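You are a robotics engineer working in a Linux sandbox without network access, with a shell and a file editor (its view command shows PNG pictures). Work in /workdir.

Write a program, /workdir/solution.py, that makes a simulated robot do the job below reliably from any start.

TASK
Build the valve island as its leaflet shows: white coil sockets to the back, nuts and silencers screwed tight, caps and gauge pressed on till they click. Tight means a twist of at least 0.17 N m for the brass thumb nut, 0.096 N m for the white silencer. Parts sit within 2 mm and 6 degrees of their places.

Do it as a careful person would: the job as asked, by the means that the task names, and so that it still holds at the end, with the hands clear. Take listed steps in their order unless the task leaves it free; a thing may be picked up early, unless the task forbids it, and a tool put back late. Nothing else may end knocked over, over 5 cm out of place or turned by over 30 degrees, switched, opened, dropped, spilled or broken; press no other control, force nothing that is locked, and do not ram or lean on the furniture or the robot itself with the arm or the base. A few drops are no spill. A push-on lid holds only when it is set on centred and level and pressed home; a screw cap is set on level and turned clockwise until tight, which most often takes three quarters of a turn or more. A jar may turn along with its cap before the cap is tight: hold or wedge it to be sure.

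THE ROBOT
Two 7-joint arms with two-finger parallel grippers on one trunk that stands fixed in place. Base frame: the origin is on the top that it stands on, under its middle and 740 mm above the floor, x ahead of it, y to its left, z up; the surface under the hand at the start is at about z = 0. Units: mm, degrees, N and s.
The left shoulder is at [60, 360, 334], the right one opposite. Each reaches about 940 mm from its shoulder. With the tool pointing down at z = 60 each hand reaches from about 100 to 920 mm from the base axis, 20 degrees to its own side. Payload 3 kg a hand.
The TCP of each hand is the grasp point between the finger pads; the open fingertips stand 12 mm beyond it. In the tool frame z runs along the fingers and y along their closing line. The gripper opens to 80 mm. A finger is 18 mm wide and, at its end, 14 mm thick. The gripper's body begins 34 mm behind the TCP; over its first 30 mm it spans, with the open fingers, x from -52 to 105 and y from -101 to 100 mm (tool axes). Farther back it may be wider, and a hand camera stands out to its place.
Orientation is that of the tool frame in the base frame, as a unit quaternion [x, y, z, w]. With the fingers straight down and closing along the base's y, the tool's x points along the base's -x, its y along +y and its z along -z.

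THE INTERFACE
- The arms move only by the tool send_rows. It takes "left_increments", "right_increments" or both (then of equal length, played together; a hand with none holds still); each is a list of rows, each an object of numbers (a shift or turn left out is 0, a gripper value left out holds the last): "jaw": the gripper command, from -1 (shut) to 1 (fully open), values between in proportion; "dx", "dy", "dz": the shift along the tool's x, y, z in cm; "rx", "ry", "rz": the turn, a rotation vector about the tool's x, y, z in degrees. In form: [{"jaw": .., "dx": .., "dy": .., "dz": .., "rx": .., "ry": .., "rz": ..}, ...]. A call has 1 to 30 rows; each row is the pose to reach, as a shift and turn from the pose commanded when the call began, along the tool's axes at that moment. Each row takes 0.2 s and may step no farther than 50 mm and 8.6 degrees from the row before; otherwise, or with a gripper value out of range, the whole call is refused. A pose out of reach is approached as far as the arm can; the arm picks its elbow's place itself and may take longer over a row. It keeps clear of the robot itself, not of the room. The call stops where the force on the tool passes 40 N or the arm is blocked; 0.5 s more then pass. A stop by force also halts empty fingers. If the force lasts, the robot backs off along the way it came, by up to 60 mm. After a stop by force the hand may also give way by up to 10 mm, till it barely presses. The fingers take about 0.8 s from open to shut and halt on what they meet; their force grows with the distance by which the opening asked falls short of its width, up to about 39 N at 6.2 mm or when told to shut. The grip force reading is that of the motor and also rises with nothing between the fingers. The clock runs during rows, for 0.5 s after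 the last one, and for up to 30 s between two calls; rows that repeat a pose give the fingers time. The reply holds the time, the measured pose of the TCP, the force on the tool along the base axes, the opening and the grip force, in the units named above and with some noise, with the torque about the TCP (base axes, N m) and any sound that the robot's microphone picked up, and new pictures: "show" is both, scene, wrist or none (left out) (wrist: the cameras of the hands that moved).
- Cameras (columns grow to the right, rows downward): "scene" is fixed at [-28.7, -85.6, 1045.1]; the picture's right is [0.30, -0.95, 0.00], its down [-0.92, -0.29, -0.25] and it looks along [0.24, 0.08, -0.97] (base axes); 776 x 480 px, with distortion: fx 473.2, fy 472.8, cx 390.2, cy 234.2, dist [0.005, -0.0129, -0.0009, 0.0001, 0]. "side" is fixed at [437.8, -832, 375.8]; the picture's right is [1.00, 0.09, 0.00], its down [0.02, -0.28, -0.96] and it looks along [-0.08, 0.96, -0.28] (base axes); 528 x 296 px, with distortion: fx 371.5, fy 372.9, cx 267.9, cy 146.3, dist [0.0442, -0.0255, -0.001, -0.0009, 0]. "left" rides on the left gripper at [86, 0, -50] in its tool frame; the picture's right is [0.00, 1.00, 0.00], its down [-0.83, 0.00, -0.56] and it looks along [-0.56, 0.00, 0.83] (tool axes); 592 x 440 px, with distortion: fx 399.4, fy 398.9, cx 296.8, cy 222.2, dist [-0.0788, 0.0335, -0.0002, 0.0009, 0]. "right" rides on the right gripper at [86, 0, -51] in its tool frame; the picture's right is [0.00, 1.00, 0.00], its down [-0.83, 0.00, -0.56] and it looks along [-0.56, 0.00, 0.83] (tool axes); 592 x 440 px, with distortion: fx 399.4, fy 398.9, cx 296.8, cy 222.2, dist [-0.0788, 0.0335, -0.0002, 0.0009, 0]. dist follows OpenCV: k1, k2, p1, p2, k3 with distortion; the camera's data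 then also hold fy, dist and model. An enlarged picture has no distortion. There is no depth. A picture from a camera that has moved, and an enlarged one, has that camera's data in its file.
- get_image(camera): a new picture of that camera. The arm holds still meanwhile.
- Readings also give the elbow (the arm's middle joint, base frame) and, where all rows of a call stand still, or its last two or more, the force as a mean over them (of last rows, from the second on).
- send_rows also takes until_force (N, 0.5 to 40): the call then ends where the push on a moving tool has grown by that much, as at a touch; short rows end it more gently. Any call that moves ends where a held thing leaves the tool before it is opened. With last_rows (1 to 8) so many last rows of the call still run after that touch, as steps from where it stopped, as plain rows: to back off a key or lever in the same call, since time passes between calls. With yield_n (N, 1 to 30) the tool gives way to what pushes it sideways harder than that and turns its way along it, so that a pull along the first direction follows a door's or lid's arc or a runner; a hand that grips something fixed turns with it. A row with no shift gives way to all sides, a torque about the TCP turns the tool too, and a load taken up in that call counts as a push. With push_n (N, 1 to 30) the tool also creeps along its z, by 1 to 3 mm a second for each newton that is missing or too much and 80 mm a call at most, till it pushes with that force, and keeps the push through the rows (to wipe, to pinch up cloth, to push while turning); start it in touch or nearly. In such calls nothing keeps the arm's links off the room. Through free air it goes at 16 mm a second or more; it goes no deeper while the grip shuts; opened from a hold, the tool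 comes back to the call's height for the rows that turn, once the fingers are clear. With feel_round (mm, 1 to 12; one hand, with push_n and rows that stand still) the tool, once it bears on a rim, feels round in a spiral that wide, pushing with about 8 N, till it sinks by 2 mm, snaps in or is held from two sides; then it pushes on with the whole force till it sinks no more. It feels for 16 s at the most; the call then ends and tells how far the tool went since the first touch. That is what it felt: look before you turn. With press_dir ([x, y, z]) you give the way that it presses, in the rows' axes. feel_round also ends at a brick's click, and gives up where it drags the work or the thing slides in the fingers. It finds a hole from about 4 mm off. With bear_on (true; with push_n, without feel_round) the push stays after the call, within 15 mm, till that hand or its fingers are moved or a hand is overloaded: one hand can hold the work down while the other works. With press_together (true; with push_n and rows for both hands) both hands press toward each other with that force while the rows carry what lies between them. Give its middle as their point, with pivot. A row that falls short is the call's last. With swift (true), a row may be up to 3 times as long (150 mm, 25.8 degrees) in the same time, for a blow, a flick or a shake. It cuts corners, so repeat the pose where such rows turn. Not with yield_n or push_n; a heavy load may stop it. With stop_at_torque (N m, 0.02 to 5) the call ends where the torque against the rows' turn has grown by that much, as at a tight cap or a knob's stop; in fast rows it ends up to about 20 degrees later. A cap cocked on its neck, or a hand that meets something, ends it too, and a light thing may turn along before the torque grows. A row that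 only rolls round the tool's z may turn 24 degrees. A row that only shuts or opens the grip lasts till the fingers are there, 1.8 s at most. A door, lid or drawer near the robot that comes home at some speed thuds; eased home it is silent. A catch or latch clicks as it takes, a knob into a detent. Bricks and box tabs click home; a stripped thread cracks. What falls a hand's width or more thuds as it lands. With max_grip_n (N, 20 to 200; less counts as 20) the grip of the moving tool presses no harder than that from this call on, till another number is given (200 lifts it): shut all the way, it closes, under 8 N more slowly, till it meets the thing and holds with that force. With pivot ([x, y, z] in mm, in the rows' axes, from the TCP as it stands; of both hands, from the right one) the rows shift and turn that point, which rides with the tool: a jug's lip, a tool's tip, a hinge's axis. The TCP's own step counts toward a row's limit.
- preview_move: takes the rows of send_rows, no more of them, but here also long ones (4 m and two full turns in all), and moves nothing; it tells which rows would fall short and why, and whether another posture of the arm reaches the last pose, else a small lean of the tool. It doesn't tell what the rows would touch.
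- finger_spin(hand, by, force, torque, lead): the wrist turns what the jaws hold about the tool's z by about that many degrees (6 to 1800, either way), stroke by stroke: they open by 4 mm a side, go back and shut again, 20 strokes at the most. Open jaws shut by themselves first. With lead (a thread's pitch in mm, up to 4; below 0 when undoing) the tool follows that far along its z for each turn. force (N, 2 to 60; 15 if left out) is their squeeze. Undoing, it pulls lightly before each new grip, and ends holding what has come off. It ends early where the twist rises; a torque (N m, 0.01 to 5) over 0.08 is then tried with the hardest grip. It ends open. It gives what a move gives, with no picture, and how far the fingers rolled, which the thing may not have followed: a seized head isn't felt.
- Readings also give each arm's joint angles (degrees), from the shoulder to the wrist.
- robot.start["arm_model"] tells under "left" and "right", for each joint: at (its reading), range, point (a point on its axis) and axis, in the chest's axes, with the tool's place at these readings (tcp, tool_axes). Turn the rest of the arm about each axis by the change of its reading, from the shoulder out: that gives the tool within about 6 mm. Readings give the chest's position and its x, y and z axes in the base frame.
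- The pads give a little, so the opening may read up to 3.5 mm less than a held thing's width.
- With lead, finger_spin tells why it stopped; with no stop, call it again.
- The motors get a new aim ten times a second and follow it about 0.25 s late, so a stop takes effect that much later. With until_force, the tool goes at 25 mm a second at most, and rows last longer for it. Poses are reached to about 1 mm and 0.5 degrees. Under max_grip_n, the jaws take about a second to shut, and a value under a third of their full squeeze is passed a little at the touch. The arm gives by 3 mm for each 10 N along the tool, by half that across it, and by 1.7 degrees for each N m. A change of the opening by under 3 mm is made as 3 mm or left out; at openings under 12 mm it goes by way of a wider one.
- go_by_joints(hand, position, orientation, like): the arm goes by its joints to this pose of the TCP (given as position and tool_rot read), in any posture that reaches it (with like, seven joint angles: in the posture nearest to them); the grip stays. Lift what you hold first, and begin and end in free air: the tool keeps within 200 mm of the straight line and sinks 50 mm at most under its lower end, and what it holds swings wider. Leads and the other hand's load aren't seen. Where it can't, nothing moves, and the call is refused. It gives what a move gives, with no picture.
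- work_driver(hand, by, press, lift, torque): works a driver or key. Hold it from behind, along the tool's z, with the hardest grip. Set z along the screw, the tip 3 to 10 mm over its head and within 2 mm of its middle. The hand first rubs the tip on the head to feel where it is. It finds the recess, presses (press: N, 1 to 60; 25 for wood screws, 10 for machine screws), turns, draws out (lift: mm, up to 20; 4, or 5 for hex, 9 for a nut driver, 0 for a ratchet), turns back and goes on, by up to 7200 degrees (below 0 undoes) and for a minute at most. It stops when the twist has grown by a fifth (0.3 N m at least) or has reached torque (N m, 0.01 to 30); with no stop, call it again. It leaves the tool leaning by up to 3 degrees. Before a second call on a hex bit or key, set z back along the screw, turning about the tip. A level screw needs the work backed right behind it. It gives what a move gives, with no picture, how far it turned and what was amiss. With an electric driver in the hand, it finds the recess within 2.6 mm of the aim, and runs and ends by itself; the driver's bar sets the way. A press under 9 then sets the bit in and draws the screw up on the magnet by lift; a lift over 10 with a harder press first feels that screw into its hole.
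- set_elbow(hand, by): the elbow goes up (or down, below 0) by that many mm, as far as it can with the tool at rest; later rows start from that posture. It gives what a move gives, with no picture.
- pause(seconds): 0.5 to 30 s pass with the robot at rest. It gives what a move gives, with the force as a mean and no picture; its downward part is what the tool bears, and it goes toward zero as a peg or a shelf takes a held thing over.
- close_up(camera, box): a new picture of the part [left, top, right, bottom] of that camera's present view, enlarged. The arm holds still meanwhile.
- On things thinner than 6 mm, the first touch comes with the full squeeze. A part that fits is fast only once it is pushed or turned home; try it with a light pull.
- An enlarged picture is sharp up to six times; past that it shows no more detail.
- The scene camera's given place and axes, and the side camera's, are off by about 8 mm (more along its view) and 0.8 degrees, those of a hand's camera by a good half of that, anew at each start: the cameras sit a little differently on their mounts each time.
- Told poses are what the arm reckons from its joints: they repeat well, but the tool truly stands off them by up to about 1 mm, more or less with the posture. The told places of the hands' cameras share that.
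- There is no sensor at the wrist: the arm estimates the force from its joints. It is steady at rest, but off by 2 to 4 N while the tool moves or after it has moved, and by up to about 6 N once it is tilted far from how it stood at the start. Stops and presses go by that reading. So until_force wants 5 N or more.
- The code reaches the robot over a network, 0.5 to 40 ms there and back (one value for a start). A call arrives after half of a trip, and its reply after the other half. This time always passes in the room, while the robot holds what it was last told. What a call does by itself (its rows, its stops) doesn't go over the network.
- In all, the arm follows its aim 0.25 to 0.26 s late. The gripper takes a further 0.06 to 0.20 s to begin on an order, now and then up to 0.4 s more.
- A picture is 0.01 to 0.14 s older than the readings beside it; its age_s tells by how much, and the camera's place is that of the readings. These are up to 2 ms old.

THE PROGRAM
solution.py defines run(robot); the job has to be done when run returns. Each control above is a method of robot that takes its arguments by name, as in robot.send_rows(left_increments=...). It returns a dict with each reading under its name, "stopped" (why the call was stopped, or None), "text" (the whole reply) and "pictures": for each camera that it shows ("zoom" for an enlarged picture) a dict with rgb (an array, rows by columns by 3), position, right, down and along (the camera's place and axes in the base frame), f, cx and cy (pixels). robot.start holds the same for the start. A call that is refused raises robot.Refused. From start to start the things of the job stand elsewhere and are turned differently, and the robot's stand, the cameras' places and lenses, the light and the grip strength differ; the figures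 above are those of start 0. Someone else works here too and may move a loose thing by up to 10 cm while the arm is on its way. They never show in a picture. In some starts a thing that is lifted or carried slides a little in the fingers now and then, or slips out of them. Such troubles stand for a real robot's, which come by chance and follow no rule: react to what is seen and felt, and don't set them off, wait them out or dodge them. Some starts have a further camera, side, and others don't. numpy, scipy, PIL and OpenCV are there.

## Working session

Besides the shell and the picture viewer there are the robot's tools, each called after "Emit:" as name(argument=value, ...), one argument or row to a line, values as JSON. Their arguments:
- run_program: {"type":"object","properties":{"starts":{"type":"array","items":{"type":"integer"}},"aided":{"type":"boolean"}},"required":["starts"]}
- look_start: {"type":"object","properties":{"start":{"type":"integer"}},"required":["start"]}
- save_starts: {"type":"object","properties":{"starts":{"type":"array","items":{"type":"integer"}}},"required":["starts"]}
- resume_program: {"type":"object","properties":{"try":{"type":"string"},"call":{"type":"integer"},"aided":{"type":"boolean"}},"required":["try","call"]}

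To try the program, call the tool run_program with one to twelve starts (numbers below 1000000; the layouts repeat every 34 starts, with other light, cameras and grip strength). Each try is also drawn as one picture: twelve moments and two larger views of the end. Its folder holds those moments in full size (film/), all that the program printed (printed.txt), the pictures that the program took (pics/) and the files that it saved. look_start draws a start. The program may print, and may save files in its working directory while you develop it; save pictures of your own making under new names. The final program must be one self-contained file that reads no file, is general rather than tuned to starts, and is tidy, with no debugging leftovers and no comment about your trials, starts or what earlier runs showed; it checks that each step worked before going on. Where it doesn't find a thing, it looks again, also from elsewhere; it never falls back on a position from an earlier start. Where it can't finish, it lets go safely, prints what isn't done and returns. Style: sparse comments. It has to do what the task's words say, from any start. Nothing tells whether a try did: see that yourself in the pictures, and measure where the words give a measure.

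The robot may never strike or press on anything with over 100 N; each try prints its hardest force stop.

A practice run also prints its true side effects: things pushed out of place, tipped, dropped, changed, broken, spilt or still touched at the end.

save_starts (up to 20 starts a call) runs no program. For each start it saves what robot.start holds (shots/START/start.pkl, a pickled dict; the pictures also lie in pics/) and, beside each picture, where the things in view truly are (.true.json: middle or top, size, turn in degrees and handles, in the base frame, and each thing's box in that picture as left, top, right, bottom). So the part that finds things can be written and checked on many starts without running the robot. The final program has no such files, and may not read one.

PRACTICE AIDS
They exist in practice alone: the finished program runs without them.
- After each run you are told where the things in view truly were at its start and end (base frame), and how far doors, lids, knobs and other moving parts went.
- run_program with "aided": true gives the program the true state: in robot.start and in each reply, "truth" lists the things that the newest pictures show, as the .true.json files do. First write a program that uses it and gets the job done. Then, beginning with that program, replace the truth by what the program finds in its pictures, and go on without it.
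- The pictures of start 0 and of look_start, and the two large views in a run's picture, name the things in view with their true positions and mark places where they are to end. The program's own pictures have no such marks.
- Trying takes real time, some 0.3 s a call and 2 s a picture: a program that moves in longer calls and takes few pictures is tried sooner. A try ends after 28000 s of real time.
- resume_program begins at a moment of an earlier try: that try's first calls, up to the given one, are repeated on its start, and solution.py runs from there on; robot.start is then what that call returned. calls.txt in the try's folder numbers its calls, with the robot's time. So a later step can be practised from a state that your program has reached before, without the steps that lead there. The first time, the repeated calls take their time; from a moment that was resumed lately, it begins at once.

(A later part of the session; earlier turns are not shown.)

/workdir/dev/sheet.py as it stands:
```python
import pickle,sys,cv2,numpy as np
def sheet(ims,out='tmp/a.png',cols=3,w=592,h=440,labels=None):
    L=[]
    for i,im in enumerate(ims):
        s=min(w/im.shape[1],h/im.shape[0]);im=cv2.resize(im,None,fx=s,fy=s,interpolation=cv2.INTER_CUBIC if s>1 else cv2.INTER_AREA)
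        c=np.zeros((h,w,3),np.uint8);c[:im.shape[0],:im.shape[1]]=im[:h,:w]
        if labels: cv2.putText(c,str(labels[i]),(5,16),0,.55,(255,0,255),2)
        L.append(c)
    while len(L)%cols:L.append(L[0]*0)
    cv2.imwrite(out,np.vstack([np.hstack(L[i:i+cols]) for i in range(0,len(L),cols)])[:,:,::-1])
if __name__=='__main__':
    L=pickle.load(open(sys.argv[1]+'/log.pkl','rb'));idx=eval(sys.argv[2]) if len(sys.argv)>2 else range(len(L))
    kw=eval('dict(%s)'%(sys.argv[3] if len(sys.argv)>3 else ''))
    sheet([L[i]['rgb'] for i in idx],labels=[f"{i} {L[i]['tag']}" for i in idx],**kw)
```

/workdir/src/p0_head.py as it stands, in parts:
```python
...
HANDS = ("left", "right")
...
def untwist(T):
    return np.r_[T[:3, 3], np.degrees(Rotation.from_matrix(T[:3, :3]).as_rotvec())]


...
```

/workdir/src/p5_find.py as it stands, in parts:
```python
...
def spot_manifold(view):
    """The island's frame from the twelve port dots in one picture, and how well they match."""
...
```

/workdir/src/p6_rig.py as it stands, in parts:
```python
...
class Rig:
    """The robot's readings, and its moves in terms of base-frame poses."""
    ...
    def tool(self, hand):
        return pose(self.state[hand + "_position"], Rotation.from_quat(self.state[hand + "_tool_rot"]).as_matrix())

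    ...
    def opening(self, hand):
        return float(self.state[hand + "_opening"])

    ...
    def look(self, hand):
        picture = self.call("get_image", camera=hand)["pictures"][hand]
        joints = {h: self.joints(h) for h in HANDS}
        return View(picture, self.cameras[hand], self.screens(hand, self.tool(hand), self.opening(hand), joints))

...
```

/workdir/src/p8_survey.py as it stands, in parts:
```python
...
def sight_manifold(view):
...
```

Emit:
run_program(
  starts=[0,3,4,7,9,12,16,25],
)

```text
start 0: the program ran to its end; ended at 105 s after 109 calls; force stops 0; side effects: none; picture: runs/006_start0/film.png
truly, at the start (base frame, mm): orange seal plate middle [358.0, 360.0, 17.0], turned -89.0 degrees; orange seal plate middle [359.0, 308.0, 17.0], turned -89.0 degrees; orange seal plate middle [359.0, 256.0, 17.0], turned -89.0 degrees; orange seal plate middle [360.0, 204.0, 17.0], turned -89.0 degrees; blue valve middle [426.0, 49.0, 35.0], turned -60.0 degrees; red valve middle [191.0, 319.0, 35.0], turned 173.0 degrees; green valve middle [162.0, 233.0, 35.0], turned 72.0 degrees; black blanking block middle [507.0, 326.0, 16.0], turned -5.0 degrees; clamp bar middle [429.0, 283.0, 18.0], turned -89.0 degrees; solenoid coil middle [156.0, -100.0, 14.0], turned -110.0 degrees; solenoid coil middle [354.0, -178.0, 14.0], turned -125.0 degrees; solenoid coil middle [189.0, -304.0, 14.0], turned -111.0 degrees; brass thumb nut middle [140.0, -215.0, 8.0], turned -133.0 degrees; brass thumb nut middle [240.0, -207.0, 8.0], turned 43.0 degrees; yellow coil cap middle [203.0, -59.0, 7.0], turned 40.0 degrees; yellow coil cap middle [288.0, -224.0, 7.0], turned 79.0 degrees
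truly, at the end (base frame, mm): orange seal plate middle [358.0, 360.0, 17.0], turned -89.0 degrees; orange seal plate middle [359.0, 308.0, 17.0], turned -89.0 degrees; orange seal plate middle [359.0, 256.0, 17.0], turned -89.0 degrees; orange seal plate middle [360.0, 204.0, 17.0], turned -89.0 degrees; blue valve middle [426.0, 49.0, 35.0], turned -60.0 degrees; red valve middle [191.0, 319.0, 35.0], turned 173.0 degrees; green valve middle [162.0, 233.0, 35.0], turned 72.0 degrees; black blanking block middle [507.0, 326.0, 16.0], turned -5.0 degrees; clamp bar middle [429.0, 283.0, 18.0], turned -89.0 degrees; solenoid coil middle [156.0, -100.0, 14.0], turned -110.0 degrees; solenoid coil middle [354.0, -178.0, 14.0], turned -125.0 degrees; solenoid coil middle [189.0, -304.0, 14.0], turned -111.0 degrees; brass thumb nut middle [140.0, -215.0, 8.0], turned -133.0 degrees; brass thumb nut middle [240.0, -207.0, 8.0], turned 43.0 degrees; yellow coil cap middle [203.0, -59.0, 7.0], turned 40.0 degrees; yellow coil cap middle [288.0, -224.0, 7.0], turned 79.0 degrees
views 19 sight 14 t 100.8 [ 2.931e+02  3.060e+01  2.940e+01 -0.000e+00  1.000e-01 -9.010e+01]
wall 207 cpu 6

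start 3: the program ran to its end; ended at 66 s after 45 calls; force stops 0; side effects: none; picture: runs/006_start3/film.png
truly, at the start (base frame, mm): orange seal plate middle [280.0, 388.0, 17.0], turned -53.0 degrees; orange seal plate middle [311.0, 347.0, 17.0], turned -53.0 degrees; orange seal plate middle [343.0, 305.0, 17.0], turned -53.0 degrees; orange seal plate middle [374.0, 264.0, 17.0], turned -53.0 degrees; blue valve middle [353.0, 66.0, 35.0], turned -16.0 degrees; red valve middle [406.0, -28.0, 35.0], turned -39.0 degrees; green valve middle [151.0, 284.0, 35.0], turned 179.0 degrees; black blanking block middle [168.0, 153.0, 16.0], turned 55.0 degrees; clamp bar middle [383.0, 368.0, 18.0], turned -53.0 degrees; solenoid coil middle [332.0, -175.0, 14.0], turned -95.0 degrees; solenoid coil middle [190.0, -264.0, 14.0], turned -99.0 degrees; solenoid coil middle [256.0, -237.0, 14.0], turned 55.0 degrees; brass thumb nut middle [108.0, 2.0, 8.0], turned 125.0 degrees; brass thumb nut middle [534.0, -254.0, 8.0], turned -129.0 degrees; yellow coil cap middle [344.0, -5.0, 7.0], turned -100.0 degrees; yellow coil cap middle [473.0, -201.0, 7.0], turned 114.0 degrees
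truly, at the end (base frame, mm): orange seal plate middle [280.0, 388.0, 17.0], turned -53.0 degrees; orange seal plate middle [311.0, 347.0, 17.0], turned -53.0 degrees; orange seal plate middle [343.0, 305.0, 17.0], turned -53.0 degrees; orange seal plate middle [374.0, 264.0, 17.0], turned -53.0 degrees; blue valve middle [353.0, 66.0, 35.0], turned -16.0 degrees; red valve middle [406.0, -28.0, 35.0], turned -39.0 degrees; green valve middle [151.0, 284.0, 35.0], turned 179.0 degrees; black blanking block middle [168.0, 153.0, 16.0], turned 55.0 degrees; clamp bar middle [383.0, 368.0, 18.0], turned -53.0 degrees; solenoid coil middle [332.0, -175.0, 14.0], turned -95.0 degrees; solenoid coil middle [190.0, -264.0, 14.0], turned -99.0 degrees; solenoid coil middle [256.0, -237.0, 14.0], turned 55.0 degrees; brass thumb nut middle [108.0, 2.0, 8.0], turned 125.0 degrees; brass thumb nut middle [534.0, -254.0, 8.0], turned -129.0 degrees; yellow coil cap middle [344.0, -5.0, 7.0], turned -100.0 degrees; yellow coil cap middle [473.0, -201.0, 7.0], turned 114.0 degrees
Traceback (most recent call last):
  File "solution.py", line 1299, in run
    try: _run(_Log(robot))
         ~~~~^^^^^^^^^^^^^
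  File "solution.py", line 1263, in run
    sv.explore()
    ~~~~~~~~~~^^
  File "solution.py", line 1252, in explore
    self.learn_camera(hand)
    ~~~~~~~~~~~~~~~~~^^^^^^
  File "solution.py", line 1185, in learn_camera
    raise Trouble(f"the {hand} camera could not be set up on the manifold")
<run_path>.Trouble: the right camera could not be set up on the manifold

wall 228 cpu 5

start 4: the program ran to its end; ended at 72 s after 48 calls; force stops 0; side effects: none; picture: runs/006_start4/film.png
truly, at the start (base frame, mm): orange seal plate middle [257.0, 763.0, 17.0], turned -83.0 degrees; orange seal plate middle [263.0, 711.0, 17.0], turned -83.0 degrees; orange seal plate middle [269.0, 660.0, 17.0], turned -83.0 degrees; orange seal plate middle [275.0, 608.0, 17.0], turned -83.0 degrees; blue valve middle [92.0, 603.0, 35.0], turned -162.0 degrees; red valve middle [413.0, 592.0, 35.0], turned 141.0 degrees; green valve middle [236.0, 503.0, 35.0], turned 170.0 degrees; black blanking block middle [362.0, 438.0, 16.0], turned -72.0 degrees; clamp bar middle [335.0, 694.0, 18.0], turned -83.0 degrees; solenoid coil middle [277.0, 217.0, 14.0], turned -103.0 degrees; solenoid coil middle [303.0, 167.0, 14.0], turned -97.0 degrees; solenoid coil middle [330.0, 109.0, 14.0], turned -50.0 degrees; brass thumb nut middle [435.0, 296.0, 8.0], turned 49.0 degrees; brass thumb nut middle [193.0, 217.0, 8.0], turned 107.0 degrees; yellow coil cap middle [366.0, 384.0, 7.0], turned 89.0 degrees; yellow coil cap middle [375.0, 158.0, 7.0], turned 92.0 degrees
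truly, at the end (base frame, mm): orange seal plate middle [257.0, 763.0, 17.0], turned -83.0 degrees; orange seal plate middle [263.0, 711.0, 17.0], turned -83.0 degrees; orange seal plate middle [269.0, 660.0, 17.0], turned -83.0 degrees; orange seal plate middle [275.0, 608.0, 17.0], turned -83.0 degrees; blue valve middle [92.0, 603.0, 35.0], turned -162.0 degrees; red valve middle [413.0, 592.0, 35.0], turned 141.0 degrees; green valve middle [236.0, 503.0, 35.0], turned 170.0 degrees; black blanking block middle [362.0, 438.0, 16.0], turned -72.0 degrees; clamp bar middle [335.0, 694.0, 18.0], turned -83.0 degrees; solenoid coil middle [277.0, 217.0, 14.0], turned -103.0 degrees; solenoid coil middle [303.0, 167.0, 14.0], turned -97.0 degrees; solenoid coil middle [330.0, 109.0, 14.0], turned -50.0 degrees; brass thumb nut middle [435.0, 296.0, 8.0], turned 49.0 degrees; brass thumb nut middle [193.0, 217.0, 8.0], turned 107.0 degrees; yellow coil cap middle [366.0, 384.0, 7.0], turned 89.0 degrees; yellow coil cap middle [375.0, 158.0, 7.0], turned 92.0 degrees
Traceback (most recent call last):
  File "solution.py", line 1299, in run
    try: _run(_Log(robot))
         ~~~~^^^^^^^^^^^^^
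  File "solution.py", line 1263, in run
    sv.explore()
    ~~~~~~~~~~^^
  File "solution.py", line 1259, in explore
    self.settle_cameras()
    ~~~~~~~~~~~~~~~~~~~^^
  File "solution.py", line 1195, in settle_cameras
    raise Trouble("the views of the manifold do not agree")
<run_path>.Trouble: the views of the manifold do not agree

wall 416 cpu 5

start 7: the program ran to its end; ended at 84 s after 96 calls; force stops 0; side effects: none; picture: runs/006_start7/film.png
truly, at the start (base frame, mm): orange seal plate middle [323.0, 235.0, 17.0], turned -68.0 degrees; orange seal plate middle [343.0, 186.0, 17.0], turned -68.0 degrees; orange seal plate middle [363.0, 138.0, 17.0], turned -68.0 degrees; orange seal plate middle [382.0, 90.0, 17.0], turned -68.0 degrees; blue valve middle [118.0, -59.0, 35.0], turned 19.0 degrees; red valve middle [178.0, 159.0, 35.0], turned -41.0 degrees; green valve middle [123.0, 251.0, 35.0], turned -34.0 degrees; black blanking block middle [128.0, 83.0, 16.0], turned 100.0 degrees; clamp bar middle [418.0, 189.0, 18.0], turned -68.0 degrees; solenoid coil middle [174.0, -279.0, 14.0], turned -64.0 degrees; solenoid coil middle [285.0, -335.0, 14.0], turned -123.0 degrees; solenoid coil middle [481.0, -508.0, 14.0], turned 131.0 degrees; brass thumb nut middle [244.0, -264.0, 8.0], turned -1.0 degrees; brass thumb nut middle [239.0, -411.0, 8.0], turned 92.0 degrees; yellow coil cap middle [381.0, -111.0, 7.0], turned -114.0 degrees; yellow coil cap middle [333.0, -436.0, 7.0], turned -70.0 degrees
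truly, at the end (base frame, mm): orange seal plate middle [323.0, 235.0, 17.0], turned -68.0 degrees; orange seal plate middle [343.0, 186.0, 17.0], turned -68.0 degrees; orange seal plate middle [363.0, 138.0, 17.0], turned -68.0 degrees; orange seal plate middle [382.0, 90.0, 17.0], turned -68.0 degrees; blue valve middle [118.0, -59.0, 35.0], turned 19.0 degrees; red valve middle [178.0, 159.0, 35.0], turned -41.0 degrees; green valve middle [123.0, 251.0, 35.0], turned -34.0 degrees; black blanking block middle [128.0, 83.0, 16.0], turned 100.0 degrees; clamp bar middle [418.0, 189.0, 18.0], turned -68.0 degrees; solenoid coil middle [174.0, -279.0, 14.0], turned -64.0 degrees; solenoid coil middle [285.0, -335.0, 14.0], turned -123.0 degrees; solenoid coil middle [481.0, -508.0, 14.0], turned 131.0 degrees; brass thumb nut middle [244.0, -264.0, 8.0], turned -1.0 degrees; brass thumb nut middle [239.0, -411.0, 8.0], turned 92.0 degrees; yellow coil cap middle [381.0, -111.0, 7.0], turned -114.0 degrees; yellow coil cap middle [333.0, -436.0, 7.0], turned -70.0 degrees
views 19 sight 14 t 80.3 [292.8 -70.3  28.6  -0.   -0.  -90.1]
wall 189 cpu 6

start 9: the program ran to its end; ended at 77 s after 93 calls; force stops 0; side effects: none; picture: runs/006_start9/film.png
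truly, at the start (base frame, mm): orange seal plate middle [371.0, 344.0, 17.0], turned -103.0 degrees; orange seal plate middle [359.0, 293.0, 17.0], turned -103.0 degrees; orange seal plate middle [347.0, 242.0, 17.0], turned -103.0 degrees; orange seal plate middle [335.0, 192.0, 17.0], turned -103.0 degrees; blue valve middle [186.0, 131.0, 35.0], turned 179.0 degrees; red valve middle [194.0, 210.0, 35.0], turned 7.0 degrees; green valve middle [84.0, -6.0, 35.0], turned 176.0 degrees; black blanking block middle [64.0, 192.0, 16.0], turned -15.0 degrees; clamp bar middle [421.0, 252.0, 18.0], turned -103.0 degrees; solenoid coil middle [420.0, -11.0, 14.0], turned -48.0 degrees; solenoid coil middle [330.0, -238.0, 14.0], turned -112.0 degrees; solenoid coil middle [297.0, -381.0, 14.0], turned -110.0 degrees; brass thumb nut middle [409.0, -101.0, 8.0], turned -174.0 degrees; brass thumb nut middle [185.0, -183.0, 8.0], turned -16.0 degrees; yellow coil cap middle [150.0, -11.0, 7.0], turned -97.0 degrees; yellow coil cap middle [250.0, -309.0, 7.0], turned 108.0 degrees
truly, at the end (base frame, mm): orange seal plate middle [371.0, 344.0, 17.0], turned -103.0 degrees; orange seal plate middle [359.0, 293.0, 17.0], turned -103.0 degrees; orange seal plate middle [347.0, 242.0, 17.0], turned -103.0 degrees; orange seal plate middle [335.0, 192.0, 17.0], turned -103.0 degrees; blue valve middle [186.0, 131.0, 35.0], turned 179.0 degrees; red valve middle [194.0, 210.0, 35.0], turned 7.0 degrees; green valve middle [84.0, -6.0, 35.0], turned 176.0 degrees; black blanking block middle [64.0, 192.0, 16.0], turned -15.0 degrees; clamp bar middle [421.0, 252.0, 18.0], turned -103.0 degrees; solenoid coil middle [420.0, -11.0, 14.0], turned -48.0 degrees; solenoid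 coil middle [330.0, -238.0, 14.0], turned -112.0 degrees; solenoid coil middle [297.0, -381.0, 14.0], turned -110.0 degrees; brass thumb nut middle [409.0, -101.0, 8.0], turned -174.0 degrees; brass thumb nut middle [185.0, -183.0, 8.0], turned -16.0 degrees; yellow coil cap middle [150.0, -11.0, 7.0], turned -97.0 degrees; yellow coil cap middle [250.0, -309.0, 7.0], turned 108.0 degrees
views 19 sight 14 t 72.2 [ 2.934e+02 -6.980e+01  2.850e+01 -1.000e-01 -0.000e+00 -9.010e+01]
wall 384 cpu 7

start 12: the program ran to its end; ended at 100 s after 107 calls; force stops 0; side effects: none; picture: runs/006_start12/film.png
truly, at the start (base frame, mm): orange seal plate middle [289.0, 427.0, 17.0], turned -94.0 degrees; orange seal plate middle [285.0, 375.0, 17.0], turned -94.0 degrees; orange seal plate middle [281.0, 324.0, 17.0], turned -94.0 degrees; orange seal plate middle [277.0, 272.0, 17.0], turned -94.0 degrees; blue valve middle [474.0, 399.0, 35.0], turned -176.0 degrees; red valve middle [380.0, 133.0, 35.0], turned -11.0 degrees; green valve middle [-35.0, 213.0, 35.0], turned -6.0 degrees; black blanking block middle [108.0, 178.0, 16.0], turned -7.0 degrees; clamp bar middle [353.0, 344.0, 18.0], turned -94.0 degrees; solenoid coil middle [225.0, -115.0, 14.0], turned -69.0 degrees; solenoid coil middle [140.0, -93.0, 14.0], turned -136.0 degrees; solenoid coil middle [415.0, -238.0, 14.0], turned -44.0 degrees; brass thumb nut middle [138.0, 82.0, 8.0], turned -141.0 degrees; brass thumb nut middle [64.0, -78.0, 8.0], turned 85.0 degrees; yellow coil cap middle [310.0, 86.0, 7.0], turned 95.0 degrees; yellow coil cap middle [113.0, -165.0, 7.0], turned 88.0 degrees
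truly, at the end (base frame, mm): orange seal plate middle [289.0, 427.0, 17.0], turned -94.0 degrees; orange seal plate middle [285.0, 375.0, 17.0], turned -94.0 degrees; orange seal plate middle [281.0, 324.0, 17.0], turned -94.0 degrees; orange seal plate middle [277.0, 272.0, 17.0], turned -94.0 degrees; blue valve middle [474.0, 399.0, 35.0], turned -176.0 degrees; red valve middle [380.0, 133.0, 35.0], turned -11.0 degrees; green valve middle [-35.0, 213.0, 35.0], turned -6.0 degrees; black blanking block middle [108.0, 178.0, 16.0], turned -7.0 degrees; clamp bar middle [353.0, 344.0, 18.0], turned -94.0 degrees; solenoid coil middle [225.0, -115.0, 14.0], turned -69.0 degrees; solenoid coil middle [140.0, -93.0, 14.0], turned -136.0 degrees; solenoid coil middle [415.0, -238.0, 14.0], turned -44.0 degrees; brass thumb nut middle [138.0, 82.0, 8.0], turned -141.0 degrees; brass thumb nut middle [64.0, -78.0, 8.0], turned 85.0 degrees; yellow coil cap middle [310.0, 86.0, 7.0], turned 95.0 degrees; yellow coil cap middle [113.0, -165.0, 7.0], turned 88.0 degrees
views 18 sight 14 t 95.1 [ 2.433e+02  8.040e+01  2.840e+01  1.000e-01 -1.000e-01 -8.980e+01]
wall 453 cpu 7

start 16: the program ran to its end; ended at 88 s after 99 calls; force stops 0; side effects: none; picture: runs/006_start16/film.png
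truly, at the start (base frame, mm): orange seal plate middle [332.0, 482.0, 17.0], turned -93.0 degrees; orange seal plate middle [329.0, 430.0, 17.0], turned -93.0 degrees; orange seal plate middle [327.0, 378.0, 17.0], turned -93.0 degrees; orange seal plate middle [324.0, 326.0, 17.0], turned -93.0 degrees; blue valve middle [199.0, 523.0, 35.0], turned -55.0 degrees; red valve middle [358.0, 113.0, 35.0], turned 26.0 degrees; green valve middle [442.0, 253.0, 35.0], turned -74.0 degrees; black blanking block middle [136.0, 137.0, 16.0], turned -153.0 degrees; clamp bar middle [398.0, 400.0, 18.0], turned -93.0 degrees; solenoid coil middle [157.0, -42.0, 14.0], turned -107.0 degrees; solenoid coil middle [315.0, -46.0, 14.0], turned -116.0 degrees; solenoid coil middle [295.0, -136.0, 14.0], turned -78.0 degrees; brass thumb nut middle [202.0, 215.0, 8.0], turned -70.0 degrees; brass thumb nut middle [179.0, -158.0, 8.0], turned 63.0 degrees; yellow coil cap middle [124.0, 6.0, 7.0], turned 15.0 degrees; yellow coil cap middle [357.0, -172.0, 7.0], turned 97.0 degrees
truly, at the end (base frame, mm): orange seal plate middle [332.0, 482.0, 17.0], turned -93.0 degrees; orange seal plate middle [329.0, 430.0, 17.0], turned -93.0 degrees; orange seal plate middle [327.0, 378.0, 17.0], turned -93.0 degrees; orange seal plate middle [324.0, 326.0, 17.0], turned -93.0 degrees; blue valve middle [199.0, 523.0, 35.0], turned -55.0 degrees; red valve middle [358.0, 113.0, 35.0], turned 26.0 degrees; green valve middle [442.0, 253.0, 35.0], turned -74.0 degrees; black blanking block middle [136.0, 137.0, 16.0], turned -153.0 degrees; clamp bar middle [398.0, 400.0, 18.0], turned -93.0 degrees; solenoid coil middle [157.0, -42.0, 14.0], turned -107.0 degrees; solenoid coil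 middle [315.0, -46.0, 14.0], turned -116.0 degrees; solenoid coil middle [295.0, -136.0, 14.0], turned -78.0 degrees; brass thumb nut middle [202.0, 215.0, 8.0], turned -70.0 degrees; brass thumb nut middle [179.0, -158.0, 8.0], turned 63.0 degrees; yellow coil cap middle [124.0, 6.0, 7.0], turned 15.0 degrees; yellow coil cap middle [357.0, -172.0, 7.0], turned 97.0 degrees
views 19 sight 14 t 82.8 [ 2.932e+02  1.307e+02  2.790e+01  1.000e-01  1.000e-01 -8.990e+01]
wall 244 cpu 6

start 25: the program ran to its end; ended at 93 s after 102 calls; force stops 0; side effects: none; picture: runs/006_start25/film.png
truly, at the start (base frame, mm): orange seal plate middle [360.0, 279.0, 17.0], turned -106.0 degrees; orange seal plate middle [346.0, 229.0, 17.0], turned -106.0 degrees; orange seal plate middle [332.0, 179.0, 17.0], turned -106.0 degrees; orange seal plate middle [318.0, 129.0, 17.0], turned -106.0 degrees; blue valve middle [221.0, 306.0, 35.0], turned 127.0 degrees; red valve middle [222.0, 177.0, 35.0], turned 12.0 degrees; green valve middle [113.0, 31.0, 35.0], turned 78.0 degrees; black blanking block middle [415.0, 380.0, 16.0], turned -124.0 degrees; clamp bar middle [406.0, 185.0, 18.0], turned -106.0 degrees; solenoid coil middle [224.0, -144.0, 14.0], turned -88.0 degrees; solenoid coil middle [242.0, -321.0, 14.0], turned -114.0 degrees; solenoid coil middle [325.0, -470.0, 14.0], turned -33.0 degrees; brass thumb nut middle [162.0, -51.0, 8.0], turned -15.0 degrees; brass thumb nut middle [211.0, -371.0, 8.0], turned -136.0 degrees; yellow coil cap middle [134.0, -162.0, 7.0], turned -15.0 degrees; yellow coil cap middle [318.0, -246.0, 7.0], turned 93.0 degrees
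truly, at the end (base frame, mm): orange seal plate middle [360.0, 279.0, 17.0], turned -106.0 degrees; orange seal plate middle [346.0, 229.0, 17.0], turned -106.0 degrees; orange seal plate middle [332.0, 179.0, 17.0], turned -106.0 degrees; orange seal plate middle [318.0, 129.0, 17.0], turned -106.0 degrees; blue valve middle [221.0, 306.0, 35.0], turned 127.0 degrees; red valve middle [222.0, 177.0, 35.0], turned 12.0 degrees; green valve middle [113.0, 31.0, 35.0], turned 78.0 degrees; black blanking block middle [415.0, 380.0, 16.0], turned -124.0 degrees; clamp bar middle [406.0, 185.0, 18.0], turned -106.0 degrees; solenoid coil middle [224.0, -144.0, 14.0], turned -88.0 degrees; solenoid coil middle [242.0, -321.0, 14.0], turned -114.0 degrees; solenoid coil middle [325.0, -470.0, 14.0], turned -33.0 degrees; brass thumb nut middle [162.0, -51.0, 8.0], turned -15.0 degrees; brass thumb nut middle [211.0, -371.0, 8.0], turned -136.0 degrees; yellow coil cap middle [134.0, -162.0, 7.0], turned -15.0 degrees; yellow coil cap middle [318.0, -246.0, 7.0], turned 93.0 degrees
views 20 sight 15 t 90.6 [ 2.921e+02 -7.020e+01  2.800e+01  0.000e+00 -1.000e-01 -9.000e+01]
wall 455 cpu 7
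```

```bash
cd /workdir && cat >> dev/lib.py <<'EOF'
def calls(run):
    out=[]
    with open(f'/workdir/runs/{run}/calls.pkl','rb') as f:
        while True:
            try: out.append(pickle.load(f))
            except Exception: break
    files=sorted(glob.glob(f'/workdir/runs/{run}/pics/*.png'));used={}
    for name,args,reply,dt in out:
        for cam,p in reply.get('pictures',{}).items():
            mine=[x for x in files if x.endswith(f'_{cam}.png')]
            k=used.get(cam,0)
            while k<len(mine) and np.abs(np.array(json.load(open(mine[k][:-3]+'json'))['position'] if json.load(open(mine[k][:-3]+'json')).get('position') else p['position'])-p['position']).max()>.2: k+=1
            if k<len(mine): p['file']=mine[k]
            used[cam]=k+1
    return out
def loaded(reply):
    r=dict(reply)
    if 'pictures' in r: r['pictures']={c:{**p,'rgb':cv2.imread(p['file'])[:,:,::-1].copy()} for c,p in r['pictures'].items() if 'file' in p}
    return r
class Replay:
    """Feeds the logged replies back, whatever is asked, as long as the controls match."""
    class Refused(Exception): pass
    def __init__(s,run): s.log=calls(run);s.start=loaded(s.log[0][2]);s.i=0
    def __getattr__(s,name):
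        def f(**k):
            s.i+=1
            if s.i>=len(s.log) or s.log[s.i][0]!=name: raise EOFError(f'replay differs at {s.i}: {name}')
            if 'refused' in s.log[s.i][2]: raise s.Refused(s.log[s.i][2]['refused'])
            return loaded(s.log[s.i][2])
        return f
def run_views(run,upto=10**9):
    """The rig and the hand views of a run, without replaying its logic."""
    R=Replay(run);rig=Rig(R);vs=[]
    for i,(name,args,reply,dt) in enumerate(R.log[1:upto],1):
        if name=='get_image' and args['camera'] in HANDS and 'refused' not in reply:
            R.i=i-1;v=rig.look(args['camera']);v.call=i;v.hand=args['camera'];v.tool=rig.tool(v.hand);v.opening=rig.opening(v.hand);vs.append(v)
    return rig,vs
EOF
cat > dev/t1.py <<'EOF'
from lib import *
for s in (3,4):
    L=calls(f'006_start{s}')
    print(s,[(i,n,r.get('refused') or r.get('stopped')) for i,(n,a,r,d) in enumerate(L) if r.get('refused') or r.get('stopped')])
    rig,vs=run_views(f'006_start{s}')
    print([(v.hand[0],round(spot_manifold(v)[0],2),(lambda T:T is not None and untwist(T)[[0,1,2,5]].round().tolist())(sight_manifold(v))) for v in vs])
    sheet([v.rgb for v in vs],f'/workdir/tmp/a{s}.png',5,355,264)
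L=calls('006_start0');print([(n[:2],round(d,1)) for n,a,r,d in L][:75])
E=[]
for s in(0,7,9,12,16,25):
    for n,a,r,d in calls(f'006_start{s}'):
        if n=='go_by_joints':
            if 'refused' in r: print(r['refused']);continue
            h=a['hand'];E.append([np.abs(np.array(r[h+'_joint angles'])-a['like']).max(),np.linalg.norm(np.array(r[h+'_position'])-a['position'])])
print(np.percentile(E,[50,90,99,100],axis=0))
EOF
cd dev && python3 t1.py
```

```text
3 []
[('l', 0.59, [296.0, 32.0, 23.0, -90.0]), ('l', 0.62, [290.0, 31.0, 24.0, -90.0]), ('l', 0.56, False), ('l', 0.57, [297.0, 31.0, 24.0, -90.0]), ('l', 0.56, False), ('l', 0.51, [296.0, 28.0, 23.0, -90.0]), ('l', 0.55, [292.0, 25.0, 22.0, -90.0]), ('l', 0.24, False), ('l', 0.56, [289.0, 30.0, 24.0, -90.0]), ('l', 0.23, False), ('r', 0.57, False), ('r', 0.6, [290.0, 30.0, 24.0, -90.0]), ('r', 0.58, False), ('r', 0.59, False), ('r', 0.59, False), ('r', 0.53, [296.0, 31.0, 24.0, -90.0])]
4 [(43, 'go_by_joints', 'it found no way there; nothing moved')]
[('l', 0.68, [291.0, 429.0, 32.0, -90.0]), ('l', 0.64, [293.0, 428.0, 28.0, -90.0]), ('l', 0.69, [292.0, 430.0, 30.0, -90.0]), ('l', 0.68, [292.0, 429.0, 30.0, -90.0]), ('l', 0.39, False), ('l', 0.46, [291.0, 432.0, 32.0, -90.0]), ('l', 0.0, False), ('l', 0.61, [292.0, 394.0, 29.0, -90.0]), ('l', 0.7, [289.0, 427.0, 23.0, -90.0]), ('r', 0.67, [295.0, 425.0, 28.0, -90.0]), ('r', 0.59, [288.0, 433.0, 31.0, -90.0]), ('r', 0.45, [288.0, 436.0, 30.0, -91.0]), ('r', 0.59, [291.0, 436.0, 31.0, -90.0]), ('r', 0.65, [300.0, 429.0, 28.0, -90.0]), ('r', 0.28, False)]
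[('st', 0), ('go', 1.3), ('go', 0.9), ('go', 1.3), ('go', 1.4), ('go', 1.2), ('go', 1.7), ('go', 0.9), ('ge', 13.4), ('go', 0.7), ('go', 1.4), ('go', 0.8), ('go', 0.8), ('go', 1.4), ('go', 0.9), ('go', 1.0), ('go', 1.0), ('ge', 12.9), ('go', 1.0), ('go', 1.0), ('ge', 12.4), ('go', 0.8), ('ge', 12.0), ('go', 1.1), ('go', 1.1), ('ge', 1.2), ('go', 0.9), ('go', 0.9), ('ge', 12.4), ('go', 0.8), ('go', 1.3), ('ge', 11.9), ('go', 0.9), ('ge', 11.6), ('go', 0.9), ('go', 1.5), ('ge', 0.7), ('go', 0.8), ('go', 0.7), ('go', 1.3), ('ge', 0.7), ('go', 0.6), ('go', 1.2), ('go', 1.5), ('ge', 0.7), ('go', 1.0), ('ge', 11.5), ('go', 0.9), ('ge', 10.8), ('go', 0.7), ('go', 0.6), ('ge', 1.2), ('go', 1.1), ('ge', 0.8), ('go', 0.9), ('go', 1.3), ('ge', 11.1), ('go', 0.9), ('go', 0.9), ('go', 1.3), ('go', 0.8), ('ge', 12.2), ('go', 0.8), ('go', 1.3), ('ge', 0.8), ('go', 0.8), ('go', 0.7), ('ge', 0.8), ('go', 0.8), ('go', 1.0), ('pr', 0.2), ('pr', 0.2), ('pr', 0.2), ('pr', 0.1), ('pr', 0.4)]
[[ 1.01  0.47]
 [ 4.32  0.73]
 [20.05  1.  ]
 [34.47  1.58]]
```

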